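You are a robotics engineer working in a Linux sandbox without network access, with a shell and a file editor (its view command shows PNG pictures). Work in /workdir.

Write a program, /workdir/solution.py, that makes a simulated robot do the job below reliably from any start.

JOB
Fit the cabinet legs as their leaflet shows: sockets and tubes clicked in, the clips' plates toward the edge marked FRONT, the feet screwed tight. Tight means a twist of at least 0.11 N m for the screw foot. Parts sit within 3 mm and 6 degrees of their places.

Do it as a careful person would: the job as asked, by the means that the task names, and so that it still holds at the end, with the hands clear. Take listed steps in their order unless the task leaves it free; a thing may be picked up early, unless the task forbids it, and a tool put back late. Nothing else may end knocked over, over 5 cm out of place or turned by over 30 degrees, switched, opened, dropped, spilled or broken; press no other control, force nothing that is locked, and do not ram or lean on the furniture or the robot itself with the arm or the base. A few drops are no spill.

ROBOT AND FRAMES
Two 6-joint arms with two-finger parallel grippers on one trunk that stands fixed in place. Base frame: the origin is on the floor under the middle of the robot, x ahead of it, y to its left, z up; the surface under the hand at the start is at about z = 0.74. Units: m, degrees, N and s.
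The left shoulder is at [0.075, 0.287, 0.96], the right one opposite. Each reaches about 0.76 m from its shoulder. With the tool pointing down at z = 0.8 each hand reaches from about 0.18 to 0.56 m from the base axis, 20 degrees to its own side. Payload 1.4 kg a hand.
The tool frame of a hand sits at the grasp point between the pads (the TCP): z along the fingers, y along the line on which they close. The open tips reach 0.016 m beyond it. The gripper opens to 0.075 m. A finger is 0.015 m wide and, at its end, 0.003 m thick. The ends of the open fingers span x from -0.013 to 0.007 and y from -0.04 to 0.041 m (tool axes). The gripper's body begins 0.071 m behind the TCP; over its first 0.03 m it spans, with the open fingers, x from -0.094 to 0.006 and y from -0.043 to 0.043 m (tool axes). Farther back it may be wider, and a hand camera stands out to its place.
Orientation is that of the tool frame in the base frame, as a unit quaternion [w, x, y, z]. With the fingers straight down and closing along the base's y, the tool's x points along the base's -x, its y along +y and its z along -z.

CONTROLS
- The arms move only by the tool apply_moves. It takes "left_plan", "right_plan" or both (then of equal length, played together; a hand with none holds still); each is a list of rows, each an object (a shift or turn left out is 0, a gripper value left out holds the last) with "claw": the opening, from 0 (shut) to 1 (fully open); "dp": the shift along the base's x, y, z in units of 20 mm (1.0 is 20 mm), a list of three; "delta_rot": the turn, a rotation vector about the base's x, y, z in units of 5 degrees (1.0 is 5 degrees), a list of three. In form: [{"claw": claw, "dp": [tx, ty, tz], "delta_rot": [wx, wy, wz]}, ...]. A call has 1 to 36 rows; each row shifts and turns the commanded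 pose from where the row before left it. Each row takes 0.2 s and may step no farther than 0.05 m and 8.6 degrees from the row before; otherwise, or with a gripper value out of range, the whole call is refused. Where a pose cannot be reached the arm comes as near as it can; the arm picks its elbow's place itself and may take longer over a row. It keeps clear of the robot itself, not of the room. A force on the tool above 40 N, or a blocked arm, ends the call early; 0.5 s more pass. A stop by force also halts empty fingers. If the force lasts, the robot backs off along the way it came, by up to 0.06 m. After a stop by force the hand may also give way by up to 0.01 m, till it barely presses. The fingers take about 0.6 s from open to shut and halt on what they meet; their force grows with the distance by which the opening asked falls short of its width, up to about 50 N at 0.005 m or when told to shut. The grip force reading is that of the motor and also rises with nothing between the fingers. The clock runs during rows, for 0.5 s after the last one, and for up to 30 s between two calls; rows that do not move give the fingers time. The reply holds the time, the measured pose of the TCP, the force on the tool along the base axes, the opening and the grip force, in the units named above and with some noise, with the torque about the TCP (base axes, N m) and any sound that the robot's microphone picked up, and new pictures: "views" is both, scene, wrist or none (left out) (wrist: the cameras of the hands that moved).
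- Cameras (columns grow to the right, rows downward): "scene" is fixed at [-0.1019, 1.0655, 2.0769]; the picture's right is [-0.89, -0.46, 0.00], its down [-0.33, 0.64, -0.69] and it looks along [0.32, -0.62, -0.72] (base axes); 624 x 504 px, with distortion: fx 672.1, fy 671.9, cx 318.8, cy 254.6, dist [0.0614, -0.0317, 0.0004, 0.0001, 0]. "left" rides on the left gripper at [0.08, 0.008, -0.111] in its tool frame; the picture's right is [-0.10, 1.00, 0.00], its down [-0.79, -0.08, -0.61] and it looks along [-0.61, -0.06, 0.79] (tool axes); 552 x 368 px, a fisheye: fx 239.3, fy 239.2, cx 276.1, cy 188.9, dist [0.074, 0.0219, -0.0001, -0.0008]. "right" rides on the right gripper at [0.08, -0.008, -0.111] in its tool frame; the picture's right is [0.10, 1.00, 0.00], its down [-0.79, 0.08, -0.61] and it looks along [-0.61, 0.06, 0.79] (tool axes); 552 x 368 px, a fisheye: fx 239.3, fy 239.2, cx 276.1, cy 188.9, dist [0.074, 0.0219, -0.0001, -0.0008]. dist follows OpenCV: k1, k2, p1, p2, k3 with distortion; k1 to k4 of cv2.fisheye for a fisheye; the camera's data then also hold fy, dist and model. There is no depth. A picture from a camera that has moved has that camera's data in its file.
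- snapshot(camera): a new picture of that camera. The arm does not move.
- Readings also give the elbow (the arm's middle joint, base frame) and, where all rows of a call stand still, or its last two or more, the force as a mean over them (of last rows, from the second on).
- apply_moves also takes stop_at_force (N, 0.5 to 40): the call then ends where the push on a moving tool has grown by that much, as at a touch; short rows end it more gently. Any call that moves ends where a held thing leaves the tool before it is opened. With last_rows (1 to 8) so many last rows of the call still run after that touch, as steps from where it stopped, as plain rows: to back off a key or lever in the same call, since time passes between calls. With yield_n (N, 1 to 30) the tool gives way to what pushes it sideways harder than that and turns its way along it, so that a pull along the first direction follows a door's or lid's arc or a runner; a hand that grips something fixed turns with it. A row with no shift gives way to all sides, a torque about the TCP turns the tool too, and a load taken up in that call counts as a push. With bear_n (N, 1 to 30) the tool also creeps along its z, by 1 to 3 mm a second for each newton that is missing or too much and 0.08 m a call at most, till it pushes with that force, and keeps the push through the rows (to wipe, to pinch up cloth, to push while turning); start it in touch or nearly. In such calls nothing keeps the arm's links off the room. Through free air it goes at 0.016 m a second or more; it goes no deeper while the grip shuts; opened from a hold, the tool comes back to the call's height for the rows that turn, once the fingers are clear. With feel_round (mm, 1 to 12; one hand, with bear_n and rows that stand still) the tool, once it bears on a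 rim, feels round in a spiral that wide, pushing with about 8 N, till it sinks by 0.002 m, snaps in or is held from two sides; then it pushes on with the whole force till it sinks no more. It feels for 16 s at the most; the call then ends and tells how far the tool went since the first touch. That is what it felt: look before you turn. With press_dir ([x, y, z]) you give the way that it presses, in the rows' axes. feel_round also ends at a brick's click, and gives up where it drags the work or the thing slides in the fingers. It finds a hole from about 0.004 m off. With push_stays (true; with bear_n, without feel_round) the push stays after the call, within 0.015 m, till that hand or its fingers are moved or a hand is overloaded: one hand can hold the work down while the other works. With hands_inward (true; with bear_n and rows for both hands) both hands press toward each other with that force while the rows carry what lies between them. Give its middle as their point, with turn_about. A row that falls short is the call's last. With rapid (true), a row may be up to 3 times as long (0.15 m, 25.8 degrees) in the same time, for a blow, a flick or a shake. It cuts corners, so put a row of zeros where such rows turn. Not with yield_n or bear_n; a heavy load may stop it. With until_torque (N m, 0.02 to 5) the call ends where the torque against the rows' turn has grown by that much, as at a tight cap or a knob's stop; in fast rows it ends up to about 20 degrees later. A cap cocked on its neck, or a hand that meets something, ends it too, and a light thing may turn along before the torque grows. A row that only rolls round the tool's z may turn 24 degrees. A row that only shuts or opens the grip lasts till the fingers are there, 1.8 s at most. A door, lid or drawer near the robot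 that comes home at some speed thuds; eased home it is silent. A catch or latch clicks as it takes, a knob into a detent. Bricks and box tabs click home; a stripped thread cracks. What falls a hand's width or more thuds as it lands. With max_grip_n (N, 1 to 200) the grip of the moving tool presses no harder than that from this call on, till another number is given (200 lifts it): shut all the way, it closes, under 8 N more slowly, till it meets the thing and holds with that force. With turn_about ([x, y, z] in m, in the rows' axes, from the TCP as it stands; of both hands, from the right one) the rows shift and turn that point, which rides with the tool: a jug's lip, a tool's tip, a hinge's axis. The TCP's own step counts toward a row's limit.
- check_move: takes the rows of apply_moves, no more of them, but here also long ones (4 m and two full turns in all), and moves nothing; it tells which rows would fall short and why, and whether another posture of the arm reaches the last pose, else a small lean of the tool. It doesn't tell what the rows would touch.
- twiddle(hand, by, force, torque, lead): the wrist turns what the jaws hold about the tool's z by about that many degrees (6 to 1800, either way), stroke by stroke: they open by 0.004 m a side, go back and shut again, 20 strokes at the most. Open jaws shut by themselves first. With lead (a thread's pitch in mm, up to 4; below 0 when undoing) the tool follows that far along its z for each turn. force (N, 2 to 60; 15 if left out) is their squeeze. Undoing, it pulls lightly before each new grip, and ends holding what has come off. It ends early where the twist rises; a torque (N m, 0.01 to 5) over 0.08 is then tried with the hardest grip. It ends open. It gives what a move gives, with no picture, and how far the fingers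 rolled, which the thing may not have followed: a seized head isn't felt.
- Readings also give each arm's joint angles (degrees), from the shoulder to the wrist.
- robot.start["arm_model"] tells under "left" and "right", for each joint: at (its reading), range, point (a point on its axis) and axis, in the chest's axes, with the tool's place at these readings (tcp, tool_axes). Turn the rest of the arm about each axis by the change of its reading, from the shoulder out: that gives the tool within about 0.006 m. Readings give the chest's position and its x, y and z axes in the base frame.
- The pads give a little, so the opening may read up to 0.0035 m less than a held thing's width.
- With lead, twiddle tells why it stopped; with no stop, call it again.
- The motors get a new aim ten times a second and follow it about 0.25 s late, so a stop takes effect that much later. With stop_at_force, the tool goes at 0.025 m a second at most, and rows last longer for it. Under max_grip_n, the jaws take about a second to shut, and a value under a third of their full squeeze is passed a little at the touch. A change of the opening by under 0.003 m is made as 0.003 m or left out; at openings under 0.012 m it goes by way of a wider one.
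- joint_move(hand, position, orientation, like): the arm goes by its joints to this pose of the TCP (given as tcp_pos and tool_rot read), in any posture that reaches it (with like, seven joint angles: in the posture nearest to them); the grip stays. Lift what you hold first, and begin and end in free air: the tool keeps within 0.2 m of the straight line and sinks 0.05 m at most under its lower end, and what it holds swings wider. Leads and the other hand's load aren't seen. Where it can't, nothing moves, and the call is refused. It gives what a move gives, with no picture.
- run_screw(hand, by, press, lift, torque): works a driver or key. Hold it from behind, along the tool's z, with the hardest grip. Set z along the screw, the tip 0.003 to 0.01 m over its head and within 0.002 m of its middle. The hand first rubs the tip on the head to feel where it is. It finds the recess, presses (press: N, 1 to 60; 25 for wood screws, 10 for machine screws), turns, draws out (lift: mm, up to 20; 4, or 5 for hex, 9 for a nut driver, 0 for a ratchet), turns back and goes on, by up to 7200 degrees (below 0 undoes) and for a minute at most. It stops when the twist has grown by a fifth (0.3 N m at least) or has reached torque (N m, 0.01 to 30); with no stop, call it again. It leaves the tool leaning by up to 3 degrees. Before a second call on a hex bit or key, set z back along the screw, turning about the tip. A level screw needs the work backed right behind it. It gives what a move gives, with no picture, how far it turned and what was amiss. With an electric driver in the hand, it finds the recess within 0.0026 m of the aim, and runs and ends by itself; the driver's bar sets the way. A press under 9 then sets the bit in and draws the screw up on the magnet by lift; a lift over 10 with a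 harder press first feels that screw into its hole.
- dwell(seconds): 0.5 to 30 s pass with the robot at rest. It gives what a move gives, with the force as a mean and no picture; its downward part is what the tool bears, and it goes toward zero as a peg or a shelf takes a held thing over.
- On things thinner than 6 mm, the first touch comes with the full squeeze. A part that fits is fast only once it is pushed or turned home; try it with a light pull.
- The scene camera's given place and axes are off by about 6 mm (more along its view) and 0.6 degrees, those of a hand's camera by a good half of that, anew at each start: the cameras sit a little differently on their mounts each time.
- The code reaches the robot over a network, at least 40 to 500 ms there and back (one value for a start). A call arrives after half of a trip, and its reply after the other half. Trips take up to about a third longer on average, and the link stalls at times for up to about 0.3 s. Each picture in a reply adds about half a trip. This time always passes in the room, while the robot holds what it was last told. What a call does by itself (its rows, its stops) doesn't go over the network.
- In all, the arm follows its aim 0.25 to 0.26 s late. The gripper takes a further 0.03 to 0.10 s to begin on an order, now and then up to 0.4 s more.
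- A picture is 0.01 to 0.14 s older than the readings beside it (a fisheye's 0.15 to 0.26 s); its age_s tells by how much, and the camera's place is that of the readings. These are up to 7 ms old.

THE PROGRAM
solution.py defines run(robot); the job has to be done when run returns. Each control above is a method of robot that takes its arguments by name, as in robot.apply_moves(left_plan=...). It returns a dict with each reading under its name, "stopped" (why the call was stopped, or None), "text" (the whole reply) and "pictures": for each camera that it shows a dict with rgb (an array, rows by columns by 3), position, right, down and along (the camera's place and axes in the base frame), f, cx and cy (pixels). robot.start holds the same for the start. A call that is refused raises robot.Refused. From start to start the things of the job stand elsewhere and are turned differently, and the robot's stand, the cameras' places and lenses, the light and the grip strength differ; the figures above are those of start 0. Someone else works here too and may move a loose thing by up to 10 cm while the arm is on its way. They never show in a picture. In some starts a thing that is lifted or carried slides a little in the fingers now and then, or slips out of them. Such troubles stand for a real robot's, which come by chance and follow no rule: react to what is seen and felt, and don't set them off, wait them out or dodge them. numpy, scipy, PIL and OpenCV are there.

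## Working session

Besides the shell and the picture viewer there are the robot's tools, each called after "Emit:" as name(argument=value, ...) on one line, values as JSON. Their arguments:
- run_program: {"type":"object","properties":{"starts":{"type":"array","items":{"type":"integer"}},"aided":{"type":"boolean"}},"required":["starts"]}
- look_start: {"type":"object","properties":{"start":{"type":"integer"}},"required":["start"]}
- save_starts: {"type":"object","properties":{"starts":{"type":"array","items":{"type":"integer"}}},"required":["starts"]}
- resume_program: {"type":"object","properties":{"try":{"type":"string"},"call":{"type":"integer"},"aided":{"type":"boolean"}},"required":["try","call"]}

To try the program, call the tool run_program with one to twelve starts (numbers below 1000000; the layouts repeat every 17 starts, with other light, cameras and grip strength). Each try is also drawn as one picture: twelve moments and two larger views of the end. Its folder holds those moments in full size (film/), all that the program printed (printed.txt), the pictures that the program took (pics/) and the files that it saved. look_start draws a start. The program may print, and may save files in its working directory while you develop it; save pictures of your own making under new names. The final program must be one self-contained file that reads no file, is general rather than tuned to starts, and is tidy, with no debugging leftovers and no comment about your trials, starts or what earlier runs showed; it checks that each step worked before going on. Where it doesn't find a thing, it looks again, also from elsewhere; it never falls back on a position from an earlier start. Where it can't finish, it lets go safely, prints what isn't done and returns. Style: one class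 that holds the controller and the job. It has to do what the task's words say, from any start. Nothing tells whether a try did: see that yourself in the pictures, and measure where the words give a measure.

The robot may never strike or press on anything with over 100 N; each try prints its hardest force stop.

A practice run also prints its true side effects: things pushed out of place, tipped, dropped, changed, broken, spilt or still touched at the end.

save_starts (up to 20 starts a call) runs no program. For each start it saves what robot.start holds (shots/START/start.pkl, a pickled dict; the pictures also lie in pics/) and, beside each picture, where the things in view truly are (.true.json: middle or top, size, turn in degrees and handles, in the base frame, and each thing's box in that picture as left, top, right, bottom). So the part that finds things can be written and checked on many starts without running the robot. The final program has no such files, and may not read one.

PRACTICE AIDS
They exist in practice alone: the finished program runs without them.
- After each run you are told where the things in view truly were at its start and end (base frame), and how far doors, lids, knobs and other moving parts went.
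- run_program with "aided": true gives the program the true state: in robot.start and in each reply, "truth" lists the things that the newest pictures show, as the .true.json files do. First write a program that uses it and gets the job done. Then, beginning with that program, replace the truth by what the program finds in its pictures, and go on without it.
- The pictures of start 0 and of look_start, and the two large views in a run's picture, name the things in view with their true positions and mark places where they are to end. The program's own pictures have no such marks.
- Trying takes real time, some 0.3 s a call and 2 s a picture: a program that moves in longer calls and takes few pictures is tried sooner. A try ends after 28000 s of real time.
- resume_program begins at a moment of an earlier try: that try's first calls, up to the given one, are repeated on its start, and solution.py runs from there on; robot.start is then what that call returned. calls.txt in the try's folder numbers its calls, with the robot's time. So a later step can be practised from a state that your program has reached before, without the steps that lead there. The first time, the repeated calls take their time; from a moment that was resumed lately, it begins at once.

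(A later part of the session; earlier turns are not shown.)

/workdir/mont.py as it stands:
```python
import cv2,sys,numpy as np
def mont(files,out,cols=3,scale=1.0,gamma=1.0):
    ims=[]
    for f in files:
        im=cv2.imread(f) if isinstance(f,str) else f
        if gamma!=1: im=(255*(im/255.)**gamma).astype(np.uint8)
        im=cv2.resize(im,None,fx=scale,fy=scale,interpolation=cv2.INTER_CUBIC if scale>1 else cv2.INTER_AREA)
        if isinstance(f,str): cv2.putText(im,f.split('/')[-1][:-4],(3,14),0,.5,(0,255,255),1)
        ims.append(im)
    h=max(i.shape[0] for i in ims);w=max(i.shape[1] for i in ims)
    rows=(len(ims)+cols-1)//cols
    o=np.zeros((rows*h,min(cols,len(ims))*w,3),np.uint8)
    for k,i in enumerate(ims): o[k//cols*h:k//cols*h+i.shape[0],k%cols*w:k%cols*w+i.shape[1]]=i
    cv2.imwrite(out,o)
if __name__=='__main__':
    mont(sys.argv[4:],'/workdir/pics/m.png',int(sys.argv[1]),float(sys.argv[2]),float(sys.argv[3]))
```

```bash
cd /workdir && cat src/c3_find.py
```

```text
from src.colour import *


class LegFitter:

    # ------------------------------------------------------------ finding things

    def worth(self, view, points):
        """How well a picture shows the points, and their pixels."""
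        local = apply(inverse(view.pose).astype(points.dtype), points)
        pixels, far = project(view.lens, local), np.linalg.norm(local, axis=-1)
        steep = np.clip(4 * ((view.pose[2, 3] - points[..., 2]) / far - 0.3), 0, 1)
        return (sample(view.blind, pixels) < 0.5) * np.minimum(1, 0.3 / far) ** 2 * steep, pixels

    def best_views(self, views, thing, count):
        points = apply(thing.pose, SURFACES[thing.kind][::3])
        worth = np.array([self.worth(view, points)[0].mean() for view in views])
        return [views[i] for i in np.argsort(-worth)[:count] if worth[i] > 0.1]

    def contour(self, view, thing, others, pegs=False):
        """Points of a thing's outline that a picture should show, the image's normals there, and which are rings."""
        camera, eye = inverse(view.pose), view.pose[:3, 3]
        solids = [box((-170.2, 170.2), (-118.3, 118.3), (-0.5, 0))] if thing.kind == "panel" else SOLIDS[thing.kind]
        step = 0.006 if thing.kind in ("panel", "block") else 0.0025
        points, along, away, inner = outline(solids, RINGS.get(thing.kind, []), apply(inverse(thing.pose), eye), step)
        keep = points[:, 2] > 0.0089 if thing.kind == "socket" and not pegs else np.full(len(points), True)
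        keep &= points[:, 2] < 0.0089 if pegs else True
        points, along, away = (apply(thing.pose, p) for p in (points, points + 1e-4 * along, points + 0.002 * away))
        pixels, along_px, away_px = (project(view.lens, apply(camera, p)) for p in (points, along, away))
        normals = unit(along_px - pixels)[:, ::-1] * [1, -1]
        normals *= np.sign(((away_px - pixels) * normals).sum(1))[:, None]
        keep &= sample(view.blind, pixels) < 0.5
        for other in others:
            if other is not thing and np.linalg.norm(other.pose[:2, 3] - thing.pose[:2, 3]) < 0.3:
                local = inverse(other.pose)
                hit = first_hit(SOLIDS[other.kind], apply(local, eye), (away - eye) @ local[:3, :3].T)
                keep &= hit > np.where((COLOUR[other.kind] == COLOUR[thing.kind]) & ~inner, 1e6, 0.995)
        return points[keep], normals[keep], inner[keep]

    def fit(self, things, views, spread, about=None, others=(), span=6, within=1.0):
        """The rigid move that best lays the things' outlines on the pictures' edges, and the share of them
        that then lie on an edge. The spread says how far it may shift and turn, in the given frame.
        Besides, all edges may lie a little in or out, and each of several pictures a little aside."""
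        about = frame(things[0].pose[:3, 3]) if about is None else about
        spread = np.concatenate([spread, [0.25], np.full(2 * len(views), 0.8 * (len(views) > 1))]) + 1e-9
        x, support, hessian = np.zeros(len(spread)), 0.0, np.diag(spread ** -2)
        for spans in ((span, span / 2 + 1), (3, 2, 2)):
            move = about @ twist(x[:6]) @ inverse(about)
            moved = [SimpleNamespace(kind=thing.kind, pose=move @ thing.pose) for thing in things]
            contours = [(i, COLOUR[thing.kind], *self.contour(view, thing, moved + list(others)))
                        for i, view in enumerate(views) for thing in moved]
            near = [np.linalg.norm(contour[2][:, :2] - about[:2, 3], axis=1) < within for contour in contours]
            contours = [(i, colour, *(a[k] for a in arrays)) for (i, colour, *arrays), k in zip(contours, near)
                        if k.sum() > 3]
            for width in spans if contours else ():
                moves = about @ twist(x[:6] + np.vstack([np.zeros(6), 1e-5 * np.eye(6)])) @ inverse(move @ about)
                hessian, gradient, met = np.diag(spread ** -2), -x / spread ** 2, []
                for i, colour, points, normals, inner in contours:
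                    view, jacobian = views[i], np.zeros((len(points), len(x)))
                    pixels = project(view.lens, apply(inverse(view.pose) @ moves, points))
                    jacobian[:, :6] = ((pixels[1:] - pixels[0]) * normals).sum(-1).T / 1e-5
                    jacobian[:, 6], jacobian[:, 7 + 2 * i:9 + 2 * i] = ~inner, normals
                    pixels = pixels[0] + (jacobian[:, 6:] @ x[6:])[:, None] * normals
                    offsets, strength = edge_offsets(view.edges[colour], pixels, normals, width)
                    if inner.any():
                        offsets[inner], strength[inner] = edge_offsets(view.edges["light"], pixels[inner],
                                                                       normals[inner], width)
                    strength = np.clip(strength / 0.25, 0, 1)
                    weight = strength ** 2 / (1 + (3 * offsets / width) ** 2) ** 2
                    hessian += jacobian.T @ (weight[:, None] * jacobian)
                    gradient += jacobian.T @ (weight * offsets)
                    met.append(strength * np.exp(-0.5 * (offsets / 0.7) ** 2))
                x = x + np.linalg.solve(hessian, gradient)
                support = np.concatenate(met).sum() / (sum(map(len, met)) + 10)
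        self.fitted_by = x[:7], np.sqrt(np.diag(np.linalg.inv(hessian)))[:7]  # DBG
        return about @ twist(x[:6]) @ inverse(about), support

    def match(self, thing, views, spread, about=None):
        """Moves a thing to where the pictures show it, if need be from some way off; tells how well it fits there."""
        others = self.things(but=thing)
        move, support = self.fit([thing], views, spread, about, others, 5)
        if support < 0.55:
            move, support = max((move, support), self.fit([thing], views, 2.5 * np.array(spread), about, others, 14),
                                key=lambda result: result[1])
        if support > 0.3:
            thing.pose = move @ thing.pose
        return support

    def refine(self, thing, views, others=(), lean=0.03):
        """Fits a loose thing to the pictures that show it best; tells how well it fits."""
        views = self.best_views(views, thing, 8)
        middle = frame(apply(thing.pose, SURFACES[thing.kind].mean(0)))
        heading_counts = thing.kind in ("clip", "block") or abs(thing.pose[2, 2]) < 0.95
        move, support = self.fit([thing], views, [0.005, 0.005, 0.001, lean, lean, 0.15 * heading_counts], middle,
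                                 [other for other in others if other is not thing])
        thing.pose, thing.support = move @ thing.pose, support * min(1.0, len(views) / 3)
        return thing.support

    def votes(self, views):
        """For each point, the share of the pictures that show each colour there, and the pictures' weight."""
        total, weight = np.zeros(SPACE.shape[:-1] + (len(COLOURS),), np.float32), np.zeros(SPACE.shape[:-1], np.float32)
        for view in views:
            near = self.worth(view, SPACE[:, :, 0])[0] + self.worth(view, SPACE[:, :, -1])[0] > 0.2
            worth, pixels = self.worth(view, SPACE[near])
            total[near] += worth[..., None] / 255 * sample(view.masks, pixels)
            weight[near] += worth
        return total / (weight[..., None] + 0.05), weight

    def map_table(self, votes, weight):
        """Works out the table's outline from where its colour shows at its height."""
        green = ndimage.binary_opening((votes[:, :, 0, -1] > 0.6) & (weight[:, :, 0] > 0.5), iterations=2)
        self.table = ConvexHull(MAP[green][:, :2]).equations

    def on_table(self, points):
        """How far inside the table's outline points lie."""
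        return -(points[..., :2] @ self.table[:, :2].T + self.table[:, 2]).max(-1)

    def proposals(self, kind, votes):
        """Poses in which a thing's shape matches the votes for its colour, the best first."""
        filled = np.clip((votes[..., COLOURS.index(COLOUR[kind])] - 0.45) / 0.45, 0, 1)
        filled *= self.on_table(SPACE[:, :, :1]) > -0.005
        half = int(np.ptp(SURFACES[kind], axis=0).max() * 0.75 / CELL) + 3
        cells = CELL * (np.moveaxis(np.mgrid[-half:half + 1, -half:half + 1, :SPACE.shape[2]], 0, -1) + UP / 2)
        over = distance(SOLIDS["panel"], apply(inverse(self.panel), SPACE[:, :, 1])) < 0
        filled[over] = np.pad(filled[over][:, 3:-1] * 0.4 + filled[over][:, 4:] * 0.6, ((0, 0), (0, 4)))
        found = []
        for rest, count in RESTS[kind]:
            poses, scores = turn(z=np.arange(count) * 2 * np.pi / count) @ rest, []
            for pose in poses:
                depth = distance(SOLIDS[kind], apply(inverse(pose), cells))
                inside, shell = depth < 0, (depth > 0.004) & (depth < 0.011)
                kernel = (inside / inside.sum() - 0.8 * shell / shell.sum()).astype(np.float32)
                scores.append(sum(cv2.filter2D(filled[:, :, z], -1, kernel[:, :, z])
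                                  for z in np.flatnonzero(kernel.any((0, 1)))))
            scores = np.array(scores)
            peaks = (scores == ndimage.maximum_filter(scores, (max(count // 3, 1), 7, 7), mode="wrap")) & (scores > 0.45)
            for i, a, b in np.argwhere(peaks):
                place = SPACE[a, b, 0, :2].astype(float)
                found.append(SimpleNamespace(kind=kind, pose=shift(*place, PANEL_TOP if over[a, b] else TABLE) @ poses[i], score=scores[i, a, b]))
        return sorted(found, key=lambda thing: -thing.score)

    def overlap(self, a, b):
        """Whether two things would lie in each other."""
        if np.linalg.norm(a.pose[:3, 3] - b.pose[:3, 3]) > 0.25:
            return False
        if {a.kind, b.kind} == {"foot", "block"}:
            foot, block = (a, b) if a.kind == "foot" else (b, a)
            return distance(SOLIDS["block"], apply(inverse(block.pose) @ foot.pose, [0, 0, 0.031])) < 0
        return any(distance(SOLIDS[p.kind], apply(inverse(p.pose) @ q.pose, CORES[q.kind])).min() < -0.003
                   for p, q in ((a, b), (b, a)))

    def missing(self, kind):
        present = self.things() + [load for load in self.held.values() if load]
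        return COUNTS[kind] - sum(thing.kind == kind for thing in present)

    def find_things(self, views, votes):
        """Adds the missing things that the pictures show to the loose ones."""
        def fits_in(thing):
            return self.missing(thing.kind) and not any(self.overlap(thing, other) for other in self.things())

        old = len(self.loose)
        for kinds in (["block"], ORDER):
            found = [thing for kind in filter(self.missing, kinds)
                     for thing in list(filter(fits_in, self.proposals(kind, votes)))[:120]]
            for least in (0.55, 0.4):
                found = [thing for thing in found if fits_in(thing) and self.refine(thing, views, self.things()) > 0.25]
                for thing in sorted(found, key=lambda thing: -thing.support):
                    if thing.support > least and fits_in(thing):
                        self.loose.append(thing)
        for thing in self.loose[old:]:
            self.refine(thing, views, self.things(), lean=0.06)
            if thing.kind == "socket":
                self.find_pegs(thing, self.best_views(views, thing, 20), self.things())

    def find_pegs(self, socket, views, others, trust=0.0):
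        """Turns a socket about its axis to where the pictures show its pegs, or leaves it if they show
        them less plainly than it is trusted."""
        turns, scores = np.arange(-45, 45, 1.5) * DEG, []
        for angle in turns:
            trial, met = SimpleNamespace(kind="socket", pose=socket.pose @ turn(z=angle)), [np.zeros(5)]
            for view in views:
                points, normals, _ = self.contour(view, trial, [other for other in others if other is not socket], True)
                if len(points):
                    offsets, strength = edge_offsets(view.edges["grey"], self.worth(view, points)[1], normals, 2)
                    met.append(np.clip(strength / 0.25, 0, 1) * np.exp(-0.5 * offsets ** 2))
            scores.append(np.concatenate(met).mean())
        scores = ndimage.gaussian_filter1d(scores, 1.0, mode="wrap")
        self.peg_scores = scores  # DBG
        socket.pose = socket.pose @ turn(z=turns[np.argmax(scores + trust * np.exp(-0.5 * (turns / (7 * DEG)) ** 2))])

    def map_heights(self, votes, weight):
        """Maps the pale things that are not part of the job, and all that the pictures have not shown to be free."""
        white, green = votes[..., COLOURS.index("white")], votes[..., COLOURS.index("green")]
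        known = np.any([distance(SOLIDS[thing.kind], apply(inverse(thing.pose), SPACE[:, :, :10:3])).min(2)
                        < (0.012 if thing.kind in PARTS else 0.025) for thing in self.things()], axis=0)
        unknown = ~known & (self.on_table(MAP) > 0.01)
        tops = (((white > 0.55) & (green < 0.2) & (weight > 0.8))[:, :, :13] * np.arange(1, 14)).max(2) * unknown
        labels, _ = ndimage.label(ndimage.binary_closing(tops > 0, iterations=2))
        large = (labels > 0) & (np.bincount(labels.ravel())[labels] > 14)
        heights = TABLE + large * (CELL * ndimage.maximum_filter(tops, 7) + 0.018)
        hidden = ((green[:, :, 0] < 0.3) & unknown) | (weight[:, :, 0] < 0.2)
        hidden = ndimage.binary_opening(np.pad(hidden, 8, "edge"), np.ones((13, 13)))[8:-8, 8:-8]
        heights[hidden] = np.where(MAP[hidden][:, 0] > self.panel[0, 3] + 0.12, 1.05, 0.83)
        self.set_heights(heights)

    def track_panel(self, views, others=()):
        """Follows the loose panel, with what is fitted to it; gives its pose as the pictures show it, or None."""
        panel = self.panel
        for span in (9, 4):
            move, support = self.fit(self.assembly(panel), views, [0.008, 0.008, 0.002, 0.007, 0.007, 0.04],
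                                     others=self.loose + list(others), span=span)
            panel = move @ panel
        self.log("panel", round(support, 2), (untwist(inverse(self.panel) @ panel) * [1e3, 1e3, 1e3, 57, 57, 57]).round(1))  # DBG
        if support < 0.4:
            return None
        self.panel = shift(*panel[:2, 3], PANEL_TOP) @ turn(z=heading(panel))
        return panel

    def regain_panel(self, views, votes):
        """Finds the panel by its colour after it has been moved."""
        white = (votes[:, :, 3, COLOURS.index("white")] > 0.5).astype(np.float32)
        cells = CELL * np.moveaxis(np.mgrid[-45:46, -45:46, -1:0], 0, -1)[:, :, 0]
        near, before, best = np.linalg.norm(MAP - self.panel[:3, 3], axis=-1) < 0.15, self.panel, -np.inf
        for yaw in heading(before) + np.arange(-45, 46, 2) * DEG:
            depth = distance(SOLIDS["panel"], apply(turn(z=-yaw), cells))
            kernel = (depth <= 0) * 1.0 - (depth > 0) * (depth < 0.015)
            scores = cv2.filter2D(white, -1, kernel) * near
            if scores.max() > best:
                best, self.panel = scores.max(), shift(*MAP[scores == scores.max()][0, :2], PANEL_TOP) @ turn(z=yaw)
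        if self.track_panel(views) is None:
            self.panel = before

    def notice(self, view):
        """Gives up the loose things in whose place a picture shows the bare table."""
        for thing in list(self.loose):
            middle = SURFACES[thing.kind].mean(0)
            worth, pixels = self.worth(view, apply(thing.pose, CORES[thing.kind] * 0.8 + 0.2 * middle))
            colours = dict(zip(COLOURS, worth / 255 @ sample(view.masks, pixels) / (worth.sum() + 1e-6)))
            if worth.mean() > 0.5 and colours[COLOUR[thing.kind]] < 0.15 and colours["green"] > 0.7:
                self.log("gone", thing.kind, thing.pose[:3, 3], colours)  # DBG
                self.forget(thing)

    def forget(self, thing):
        self.loose = [other for other in self.loose if other is not thing]
        self.doubtful = thing.pose[:3, 3]

    def search(self):
        """Looks over the table, first where something was lost, till all things are placed again."""
        place, self.doubtful, views = self.doubtful, None, []
        for radius, count in ((0.17, 6), (0.3, 5), (1.0, 9)):
            ground = MAP[::6, ::6].reshape(-1, 3)
            ground = ground[(self.on_table(ground) > 0) & (np.linalg.norm(ground - place, axis=1) < radius)
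                            & (np.abs(ground[:, 1] - self.middle()) < 0.55) & (ground[:, 0] < 0.74)]
            for hand in [HANDS[int(place[1] < -0.02)]] if radius < 0.2 else HANDS:
                near = ground[np.linalg.norm(ground - ARM_BASE[hand], axis=1) < 0.72]
                views += self.look_around(hand, near, count, views) if len(near) else []
            votes, _ = self.votes(views)
            if self.best_views(views, self.things()[0], 1) and self.track_panel(views) is None:
                self.regain_panel(views, votes)
            for thing in list(self.loose):
                trial = SimpleNamespace(kind=thing.kind, pose=thing.pose)
                if len(self.best_views(views, thing, 3)) == 3:
                    if self.refine(trial, views, self.things(but=thing)) > 0.4:
                        thing.pose = trial.pose
                    else:
                        self.forget(thing)
            self.find_things(views, votes)
            self.doubtful = None
            self.log("search", radius, len(views), {kind: self.missing(kind) for kind in COUNTS})  # DBG
            if not any(map(self.missing, ORDER)):
                return
```

```bash
cd /workdir && ls runs/033_start64 runs/033_start64/film | head -40; cat seg.py rv.py hist.py rep.py; grep -n "stroke\|TURN\|INSPECT foot" runs/033_start64/dbg.txt | cut -c1-230 | head -90
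```

```text
runs/033_start64:
calls.txt
dbg.txt
film
film.png
o
pics
printed.txt
solution.py

runs/033_start64/film:
00_0s.png
01_213s.png
02_866s.png
03_1621s.png
04_3053s.png
05_4176s.png
06_5129s.png
07_6981s.png
08_9502s.png
09_11673s.png
10_13621s.png
11_15863s.png
import sys,glob,re
d=glob.glob('/workdir/runs/%s*start%s'%(sys.argv[1],sys.argv[2]))[0]
for l in open(d+'/dbg.txt'):
    m=re.match(r'#(\d+) \d+s (.*)',l)
    if m and int(sys.argv[3])<=int(m[1])<=int(sys.argv[4]) and (len(sys.argv)>5 or not re.match('panel|local',m[2])): print('#'+m[1],re.sub(r' +',' ',m[2])[:int(sys.argv[5]) if len(sys.argv)>5 else 250])
import sys,glob,json;sys.path.insert(0,'/workdir')
from dev import *
import mont
def load(run,start):
    d=glob.glob('/workdir/runs/%s*start%s'%(run,start))[0]
    s=Dev.load(None,d+'/state.pkl');s.dir=d
    s.pics=sorted([f for f in glob.glob(d+'/pics/*.png') if not f.split('/')[-1].startswith('000')],key=lambda f:int(f.split('/')[-1].split('_')[0]))
    s.rec=[r for r in s.record if r.call>0]
    assert len(s.pics)==len(s.rec),(len(s.pics),len(s.rec))
    return s
def view(s,call):
    i=[r.call for r in s.rec].index(call);r=s.rec[i]
    v=SimpleNamespace(hand=r.hand,rgb=cv2.imread(s.pics[i])[...,::-1].copy(),lens=s.lens[r.hand],q=r.q,play=r.play,gap=r.gap,seen=None,truth=r.truth,call=call)
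    s.place_view(v);s.develop(v);return v
def full(s,v,things,k=1.5):
    im=cv2.resize((255*(v.rgb/255.)**.7).astype(np.uint8),None,fx=k,fy=k,interpolation=cv2.INTER_CUBIC)[...,::-1].copy()
    for t in things:
        for x,y in (project(v.lens,apply(inverse(v.pose),s.contour(v,t,list(things))[0]))+.5)*k-.5: cv2.circle(im,(int(round(x)),int(round(y))),1,(0,255,255),-1)
    cv2.putText(im,str(v.call),(3,14),0,.5,(0,255,255),1)
    return im
if __name__=='__main__':
    s=load(*sys.argv[1:3]);mont.mont([full(s,view(s,int(c)),s.things(),1.2) for c in sys.argv[3:]],'/workdir/pics/m.png',2)
import sys,pickle
sys.path.insert(0,'/workdir')
from dev import *
d=pickle.load(open(sys.argv[1]+'/state.pkl','rb'));last=None
for v in d.get('record') or d['views']:
    c=sorted((tuple(t['centre']),t['tilt']) for t in v.truth or [] if sys.argv[2] in t['name'])
    if c and c!=last and (len(sys.argv)<4 or int(sys.argv[3])<=v.call<=int(sys.argv[4])): print(v.call,v.hand,v.tool[:3,3].round(3),c);last=c
import sys,glob,re
for d in sorted(glob.glob('/workdir/runs/%s*'%sys.argv[1])):
    try: L=open(d+'/dbg.txt').read().splitlines()
    except FileNotFoundError: continue
    out=[];
    for l in L:
        w=l.split();c=w[0]
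        if w[2]=='plan': out.append(('\n  ' if not out or w[3] not in ''.join(out) else ' ')+('%s%s'%(w[3],w[4]) if not out or w[3] not in ''.join(out) else w[4])+(w[5][0]+w[7] if len(w)>7 else 'NONE'))
        elif 'MISFIT' in l: out.append('.')
        elif 'snap' in l and 'push' in l: out.append('s'+w[3])
        elif 'TURN' in l: out.append('T' if l.endswith('None') else '!')
        elif w[2]=='search': out.append('(search%s)'%c if sum('search' in o for o in out)<6 else 'S')
        else:
            for k in('LOST','PICK FAILED','UNSEEN LOAD','PANEL UNSEEN','RESEAT','no route','gone','NUDGE','SECOND LOOK'):
                if k in l: out.append('(%s%s)'%(k,c))
            if 'STOP' in l and 'torque' not in l and 'twist' not in l: out.append('(STOP%s)'%c)
            if w[2] in('END','saved'): out.append('\n  '+l)
    print(d.split('/')[-1],''.join(out))
316:#553 1118s INSPECT foot 3 0.61 0.4 0.1 11.3 -0.1 0.2 0.0
318:#556 1124s INSPECT foot 3 0.68 0.1 0.1 11.7 0.0 0.0 -0.0
320:#558 1128s stroke right 136 20
321:#561 1136s    TURN h 11.7 144 free 0.04 0.08 [] [-7.3, -4.8, 1.1] None
323:#564 1142s INSPECT foot 3 0.75 0.0 0.1 10.6 0.0 0.0 -0.0
324:#567 1151s    TURN h 10.6 144 free 0.06 0.05 [] [-6.7, -4.4, 4.6] None
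326:#570 1157s INSPECT foot 3 0.75 0.0 0.0 9.4 0.1 0.0 -0.0
327:#573 1166s    TURN h 9.4 144 free 0.05 0.07 [] [-8.4, -4.6, 0.3] None
329:#576 1173s INSPECT foot 3 0.78 0.1 0.1 8.4 0.0 0.0 -0.0
330:#579 1182s    TURN h 8.4 144 free 0.07 0.04 [] [-1.2, -0.1, 3.8] None
332:#582 1188s INSPECT foot 3 0.76 0.2 -0.0 7.3 0.1 0.1 -0.0
333:#585 1197s    TURN h 7.3 144 free 0.05 0.07 [] [-8.1, -5.2, -0.2] None
335:#588 1204s INSPECT foot 3 0.75 0.2 -0.0 6.3 0.1 0.1 -0.0
336:#591 1212s    TURN h 6.3 144 free 0.06 0.07 [] [-8.3, -4.5, -0.1] None
338:#594 1219s INSPECT foot 3 0.76 0.2 0.3 5.3 -0.0 0.0 0.0
339:#597 1228s    TURN h 5.3 144 free 0.08 0.06 [] [-8.4, -3.8, 0.1] None
341:#600 1234s INSPECT foot 3 0.76 0.2 -0.0 4.1 0.1 0.1 -0.0
342:#603 1243s    TURN h 4.1 144 free 0.01 0.09 [] [-6.3, -3.8, 0.6] None
344:#606 1249s INSPECT foot 3 0.77 0.2 -0.0 3.0 0.1 0.1 -0.0
345:#609 1258s    TURN h 3.0 144 free 0.02 0.07 [] [-8.6, -4.1, -1.1] None
347:#612 1264s INSPECT foot 3 0.77 0.1 0.1 1.7 0.0 0.0 -0.0
348:#625 1285s    TURN h 1.7 144 free 0.08 0.09 [0.12, 0.09, 0.06, 0.11, 0.11, 0.14, 0.13, 0.11, 0.1, 0.09] [-6.2, -3.2, -0.4] None
350:#628 1291s INSPECT foot 3 0.76 0.2 -0.1 0.4 0.1 0.1 -0.0
351:#641 1311s    TURN h 0.4 96 free 0.08 0.32 [0.09, 0.06, 0.02, 0.12, 0.12, 0.09, 0.11, 0.19, 0.27, 0.3, 0.32] [-8.0, -4.0, 0.0] True
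353:#644 1316s INSPECT foot 3 0.76 0.1 0.1 -0.2 0.1 0.0 -0.0
354:#647 1322s    TURN h -0.2 16 free 0.04 0.68 [0.68] [9.5, 2.5, 2.7] True
356:#650 1325s INSPECT foot 3 0.73 -0.0 0.0 -0.4 0.1 0.0 0.0
375:#687 1408s INSPECT foot 2 0.84 0.0 0.0 11.7 -0.1 -0.1 -0.0
377:#690 1414s INSPECT foot 2 0.85 -0.1 -0.0 11.0 0.1 -0.0 -0.0
379:#692 1418s stroke left 208 10
380:#695 1428s    TURN h 11.0 216 free 0.04 0.09 [] [6.1, -3.6, 5.1] None
382:#698 1436s INSPECT foot 2 0.83 0.0 0.2 9.5 0.0 -0.0 0.0
383:#701 1447s    TURN h 9.5 216 free 0.06 0.03 [] [5.1, -1.9, 4.0] None
385:#704 1455s INSPECT foot 2 0.81 -0.1 0.2 7.7 0.1 -0.1 -0.0
386:#708 1467s    TURN h 7.7 216 free 0.08 0.06 [] [4.2, -1.6, 4.8] None
388:#711 1475s INSPECT foot 2 0.81 0.1 0.4 6.2 -0.0 -0.0 0.0
389:#715 1488s    TURN h 6.2 216 free 0.08 0.04 [] [-10.3, 4.6, -0.7] None
391:#718 1496s INSPECT foot 2 0.82 0.1 0.4 4.7 -0.1 -0.0 0.0
392:#723 1510s    TURN h 4.7 216 free -0.01 0.08 [] [1.5, -0.7, 1.1] None
394:#726 1518s INSPECT foot 2 0.81 0.2 0.4 3.1 -0.1 0.0 0.0
395:#729 1529s    TURN h 3.1 216 free 0.03 0.04 [] [2.7, -0.4, 0.1] None
397:#732 1537s INSPECT foot 2 0.81 0.1 0.3 1.4 -0.0 0.0 0.0
398:#744 1555s    TURN h 1.4 80 free -0.06 0.13 [0.05, 0.09, 0.11, 0.09, 0.05, 0.11, 0.13] [-2.2, 0.6, 0.8] True
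400:#747 1560s INSPECT foot 2 0.8 0.2 0.6 1.1 -0.2 0.0 0.0
401:#765 1586s    TURN h 1.1 136 free 0.02 0.57 [0.07, 0.08, 0.08, 0.04, 0.05, 0.07, 0.08, 0.05, 0.09, 0.04, 0.07, 0.11, 0.15, 0.2, 0.26, 0.57] [-4.1, 1.8, 1.8] True
403:#768 1592s INSPECT foot 2 0.81 0.1 0.1 -0.4 0.1 0.0 -0.0
404:#771 1599s    TURN h -0.4 16 free 0.04 0.62 [0.62] [4.2, -2.8, 11.3] True
406:#774 1602s INSPECT foot 2 0.81 0.2 0.0 -0.2 0.1 0.0 -0.0
419:#794 1641s INSPECT foot 1 0.84 -0.1 0.2 11.3 0.0 -0.1 0.0
421:#797 1648s INSPECT foot 1 0.68 -0.6 0.1 12.4 -0.0 -0.2 0.0
423:#799 1652s stroke right 216 0
424:#802 1662s    TURN h 12.4 224 free 0.08 0.08 [] [2.6, 1.4, 5.1] None
426:#805 1671s INSPECT foot 1 0.62 -0.6 0.2 12.3 -0.0 -0.2 0.0
427:#808 1682s    TURN h 12.3 224 free 0.07 0.08 [] [3.8, 1.7, 5.5] None
429:#811 1690s INSPECT foot 1 0.63 -0.6 0.2 10.6 -0.0 -0.2 0.0
430:#814 1701s    TURN h 10.6 224 free 0.11 0.11 [] [2.4, 1.3, 7.8] None
432:#817 1709s INSPECT foot 1 0.64 -0.5 0.3 9.2 -0.1 -0.2 0.0
433:#820 1721s    TURN h 9.2 224 free 0.05 0.06 [] [3.2, 1.3, 4.6] None
435:#823 1729s INSPECT foot 1 0.64 -0.4 0.2 9.1 -0.1 -0.1 0.0
436:#826 1740s    TURN h 9.1 224 free 0.1 0.06 [] [4.7, 2.6, 1.2] None
438:#829 1748s INSPECT foot 1 0.63 -0.6 -0.0 8.7 -0.0 -0.2 -0.0
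439:#832 1759s    TURN h 8.7 224 free 0.05 0.04 [] [2.0, 0.4, 3.9] None
441:#835 1767s INSPECT foot 1 0.63 -0.2 0.4 9.0 -0.1 -0.1 0.0
442:#838 1778s    TURN h 9.0 224 free 0.08 0.12 [] [4.5, 2.0, 3.8] None
444:#841 1787s INSPECT foot 1 0.62 -0.6 0.1 8.7 -0.0 -0.2 -0.0
445:#844 1798s    TURN h 8.7 224 free 0.04 0.08 [] [3.9, 0.9, 1.1] None
447:#847 1806s INSPECT foot 1 0.61 -0.6 0.2 9.2 -0.1 -0.2 -0.0
448:#850 1817s    TURN h 9.2 224 free 0.06 0.08 [] [4.7, 0.6, 2.9] None
450:#853 1826s INSPECT foot 1 0.63 -0.5 0.2 8.9 -0.1 -0.2 -0.0
451:#856 1836s    TURN h 8.9 224 free 0.03 0.07 [] [5.0, 1.7, 3.0] None
453:#859 1845s INSPECT foot 1 0.62 -0.6 0.1 8.6 -0.0 -0.2 0.0
454:#862 1856s    TURN h 8.6 224 free 0.06 0.04 [] [3.2, 0.6, 4.1] None
456:#865 1864s INSPECT foot 1 0.62 -0.3 0.3 9.1 -0.1 -0.1 -0.0
457:#868 1875s    TURN h 9.1 224 free 0.02 0.05 [] [-1.2, -0.5, 2.7] None
459:#871 1884s INSPECT foot 1 0.61 -0.4 0.2 8.8 -0.1 -0.1 -0.0
460:#875 1896s    TURN h 8.8 224 free 0.07 0.08 [] [3.8, 0.8, 5.4] None
462:#878 1904s INSPECT foot 1 0.62 -0.5 0.2 8.8 -0.1 -0.2 0.0
463:#881 1916s    TURN h 8.8 224 free 0.04 0.06 [] [3.7, 0.4, 4.5] None
465:#884 1924s INSPECT foot 1 0.62 -0.5 0.2 8.7 -0.1 -0.2 -0.0
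466:#887 1935s    TURN h 8.7 224 free 0.04 0.07 [] [2.4, 0.9, 3.9] None
468:#890 1944s INSPECT foot 1 0.64 -0.3 0.3 8.1 -0.1 -0.1 -0.0
470:#895 1950s INSPECT foot 1 0.7 -0.5 0.2 8.0 -0.0 -0.2 0.0
472:#897 1954s stroke right 216 0
473:#900 1964s    TURN h 8.0 224 free 0.04 0.07 [] [-0.3, 0.0, 2.1] None
475:#903 1972s INSPECT foot 1 0.63 -0.5 0.2 8.2 -0.0 -0.1 -0.0
476:#906 1983s    TURN h 8.2 224 free 0.06 0.05 [] [4.0, 1.3, 5.4] None
478:#909 1992s INSPECT foot 1 0.63 -0.5 0.3 7.6 -0.0 -0.2 -0.0
479:#912 2003s    TURN h 7.6 224 free 0.06 0.08 [] [5.5, 1.5, 3.2] None
481:#915 2011s INSPECT foot 1 0.62 -0.6 0.1 7.6 -0.1 -0.2 -0.0
482:#918 2023s    TURN h 7.6 224 free 0.09 0.04 [] [3.5, 1.3, 5.3] None
```

```bash
cd /workdir && grep -n "stroke\|INSPECT foot" runs/033_start64/dbg.txt | sed -n 60,2000p | awk '{ if ($3=="stroke") print "\n"$0; else printf "%s:%s ", $4, $8}' | cut -c1-300 | head -70; tail -5 runs/033_start64/dbg.txt | cut -c1-200; ls runs/033_start64/o | sed -n '1,2000p' | awk -F_ '$1>=790 && $1<=850' | tr '\n' ' '; ls runs/033_start64/pics | grep png | awk -F_ '$1>=180 && $1<=230' | tr '\n' ' '
```

```text
foot:0.3 foot:0.3 foot:0.1 foot:0.0 
521:#995 2255s stroke right 216 0
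foot:-0.0 foot:0.3 foot:0.2 foot:0.2 foot:0.1 foot:0.2 foot:0.3 foot:0.1 foot:0.2 foot:0.2 foot:0.2 foot:0.1 foot:0.1 foot:0.3 foot:0.2 foot:0.2 
570:#1093 2557s stroke right 216 0
foot:0.2 foot:0.2 foot:0.0 foot:0.4 foot:0.2 foot:0.2 foot:0.3 foot:0.1 foot:0.3 foot:0.3 foot:0.2 foot:0.2 foot:0.2 foot:0.3 foot:0.2 foot:0.3 
619:#1190 2857s stroke right 216 0
foot:0.1 foot:0.3 foot:0.2 foot:0.3 foot:0.2 foot:0.2 foot:0.2 foot:0.2 foot:0.1 foot:0.1 foot:0.3 foot:0.1 foot:0.2 foot:0.4 foot:0.0 foot:-0.0 
668:#1290 3162s stroke right 216 0
foot:0.3 foot:0.1 foot:0.2 foot:0.2 foot:0.2 foot:0.2 foot:0.1 foot:0.2 foot:0.2 foot:0.2 foot:0.2 foot:0.1 foot:0.2 foot:0.2 foot:0.3 foot:0.2 
717:#1391 3467s stroke right 216 0
foot:0.3 foot:0.3 foot:0.1 foot:0.2 foot:0.3 foot:0.2 foot:0.3 foot:0.3 foot:0.2 foot:0.2 foot:0.2 foot:0.3 foot:0.2 foot:0.1 foot:0.1 foot:0.1 
766:#1489 3767s stroke right 216 0
foot:0.1 foot:0.2 foot:0.2 foot:0.2 foot:0.2 foot:0.2 foot:0.3 foot:0.2 foot:0.3 foot:0.1 foot:0.2 foot:0.3 foot:0.1 foot:0.1 foot:0.2 foot:0.1 
815:#1587 4069s stroke right 216 0
foot:0.3 foot:0.1 foot:0.3 foot:0.2 foot:0.3 foot:0.2 foot:0.2 foot:0.3 foot:0.3 foot:0.2 foot:0.2 foot:0.2 foot:0.3 foot:0.2 foot:0.2 foot:0.2 
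864:#1690 4377s stroke right 216 0
foot:0.2 foot:0.2 foot:0.1 foot:0.2 foot:0.3 foot:0.3 foot:0.2 foot:0.2 foot:0.2 foot:0.1 foot:0.2 foot:0.3 foot:0.0 foot:0.2 foot:0.2 foot:0.2 
913:#2124 5065s stroke right 216 0
foot:0.2 foot:0.3 foot:0.2 foot:0.1 foot:0.1 foot:0.2 foot:-0.1 foot:0.1 foot:0.2 foot:0.2 foot:0.3 foot:0.0 foot:0.1 foot:0.1 foot:0.1 foot:0.1 
962:#2617 5822s stroke right 216 0
foot:0.1 foot:0.1 foot:-0.0 foot:0.2 foot:0.2 foot:0.3 foot:0.1 foot:0.1 foot:0.1 foot:0.1 foot:0.1 foot:0.2 foot:-0.2 foot:0.1 foot:0.1 foot:0.1 
1011:#3108 6577s stroke right 216 0
foot:0.1 foot:0.0 foot:-0.0 foot:0.0 foot:0.3 foot:0.2 foot:0.1 foot:0.1 foot:0.1 foot:0.1 foot:0.1 foot:-0.0 foot:0.1 foot:0.1 foot:0.3 foot:0.1 
1060:#3598 7327s stroke right 216 0
foot:0.2 foot:0.2 foot:0.2 foot:0.3 foot:-0.0 foot:0.1 foot:0.1 foot:0.0 foot:0.2 foot:0.1 foot:0.1 foot:0.0 foot:0.0 foot:0.2 foot:0.1 foot:0.1 
1109:#4086 8076s stroke right 216 0
foot:0.1 foot:0.1 foot:0.0 foot:0.2 foot:0.2 foot:0.1 foot:0.1 foot:0.0 foot:0.3 foot:0.1 foot:0.1 foot:0.1 foot:0.3 foot:0.1 foot:0.2 foot:0.1 
1158:#4576 8827s stroke right 216 0
foot:0.1 foot:0.1 foot:0.2 foot:0.2 foot:0.1 foot:0.2 foot:0.2 foot:0.2 foot:0.2 foot:0.0 foot:0.2 foot:-0.1 foot:0.0 foot:0.2 foot:0.1 foot:0.0 
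1207:#5063 9577s stroke right 216 0
foot:0.0 foot:0.0 foot:0.1 foot:0.1 foot:-0.2 foot:0.1 foot:-0.1 foot:0.1 foot:0.2 foot:0.1 foot:0.3 foot:0.2 foot:0.1 foot:0.2 foot:0.1 foot:0.2 
1256:#5556 10333s stroke right 224 0
foot:0.1 foot:0.0 foot:0.1 foot:0.1 foot:0.2 foot:0.1 foot:0.1 foot:-0.0 foot:0.1 foot:0.2 foot:0.1 foot:0.2 foot:0.1 foot:0.2 foot:0.1 
1302:#6027 11062s stroke right 224 0
foot:-0.0 foot:0.1 foot:0.0 foot:0.1 foot:0.1 foot:0.0 foot:0.1 foot:0.2 foot:0.0 foot:-0.1 foot:0.1 foot:0.0 foot:0.1 foot:0.2 foot:0.1 
1348:#6498 11784s stroke right 224 0
foot:0.0 foot:0.1 foot:0.0 foot:0.1 foot:0.1 foot:0.1 foot:0.1 foot:0.1 foot:-0.0 foot:0.1 foot:0.0 foot:0.0 foot:0.1 foot:0.0 foot:-0.0 
1394:#6968 12505s stroke right 224 0
foot:0.2 foot:0.1 foot:0.1 foot:0.1 foot:0.1 foot:-0.0 foot:0.1 foot:0.2 foot:0.1 foot:0.1 foot:0.1 foot:0.2 foot:0.2 foot:0.1 foot:0.1 
1440:#7438 13227s stroke right 224 0
foot:0.1 foot:0.0 foot:0.2 foot:0.1 foot:0.2 foot:0.1 foot:0.1 foot:0.1 foot:0.2 foot:0.2 foot:0.1 foot:0.1 foot:0.1 foot:0.1 foot:0.1 
1486:#7910 13954s stroke right 224 0
foot:0.2 foot:0.0 foot:0.2 foot:0.2 foot:0.2 foot:-0.0 foot:0.0 foot:-0.1 foot:0.1 foot:0.1 foot:0.1 foot:0.3 foot:0.1 foot:0.2 foot:0.2 
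1532:#8382 14679s stroke right 224 0
foot:-0.0 foot:0.1 foot:0.0 foot:0.2 foot:0.2 foot:0.1 foot:0.1 foot:0.1 foot:0.0 foot:0.1 foot:0.1 foot:0.2 foot:0.2 foot:0.0 foot:0.0 
1578:#8854 15405s stroke right 224 0
foot:0.1 foot:0.1 foot:0.1 foot:0.2 foot:0.1 foot:0.2 foot:0.2 foot:0.1 
#9085 15761s INSPECT foot 1 0.69 -0.3 0.2 0.8 -0.0 -0.1 0.0
#9115 15803s    TURN h 0.8 232 free 0.06 0.06 [0.06, 0.08, 0.09, 0.07, 0.02, 0.06, 0.08, 0.05, 0.05, 0.03, 0.05, 0.07, 0.02, 0.05, 0.05, 0.08, 0.04, 0.06, 0.08, 0.05, 0.08, 0.03, 0.03, 0.07, 0.08, 0.0
#9118 15812s panel 0.75 [ 0.2 -0.3  0.4  0.  -0.1  0.1]
#9118 15812s INSPECT foot 1 0.69 -0.3 0.1 0.6 0.0 -0.1 0.0
#9148 15854s    TURN h 0.6 232 free 0.05 0.09 [0.12, 0.08, 0.07, 0.03, 0.07, 0.03, 0.05, 0.08, 0.04, 0.07, 0.09, 0.02, 0.03, 0.04, 0.05, 0.04, 0.06, 0.04, 0.04, 0.07, 0.06, 0.07, 0.05, 0.05, 0.09, 0.0
791_201.png 791_202.png 794_203.png 794_204.png 797_205.png 797_206.png 805_207.png 805_208.png 811_209.png 811_210.png 817_211.png 817_212.png 823_213.png 823_214.png 829_215.png 829_216.png 835_217.png 835_218.png 841_219.png 841_220.png 847_221.png 847_222.png 181_left.png 183_left.png 187_left.png 197_left.png 205_left.png 209_left.png 219_left.png 229_left.png 
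```

```bash
cd /workdir && cat mont.py; python3 mont.py 4 1 1 runs/033_start64/o/{794_204,797_206,805_208,811_210,817_212,823_214,829_216,835_218}.png; ls runs/033_start64/pics | grep png | awk -F_ '$1>=790 && $1<=850' | tr '\n' ' '
```

```text
import cv2,sys,numpy as np
def mont(files,out,cols=3,scale=1.0,gamma=1.0):
    ims=[]
    for f in files:
        im=cv2.imread(f) if isinstance(f,str) else f
        if gamma!=1: im=(255*(im/255.)**gamma).astype(np.uint8)
        im=cv2.resize(im,None,fx=scale,fy=scale,interpolation=cv2.INTER_CUBIC if scale>1 else cv2.INTER_AREA)
        if isinstance(f,str): cv2.putText(im,f.split('/')[-1][:-4],(3,14),0,.5,(0,255,255),1)
        ims.append(im)
    h=max(i.shape[0] for i in ims);w=max(i.shape[1] for i in ims)
    rows=(len(ims)+cols-1)//cols
    o=np.zeros((rows*h,min(cols,len(ims))*w,3),np.uint8)
    for k,i in enumerate(ims): o[k//cols*h:k//cols*h+i.shape[0],k%cols*w:k%cols*w+i.shape[1]]=i
    cv2.imwrite(out,o)
if __name__=='__main__':
    mont(sys.argv[4:],'/workdir/pics/m.png',int(sys.argv[1]),float(sys.argv[2]),float(sys.argv[3]))
790_left.png 806_left.png 827_left.png 833_left.png 839_right.png 845_right.png 847_right.png 
```

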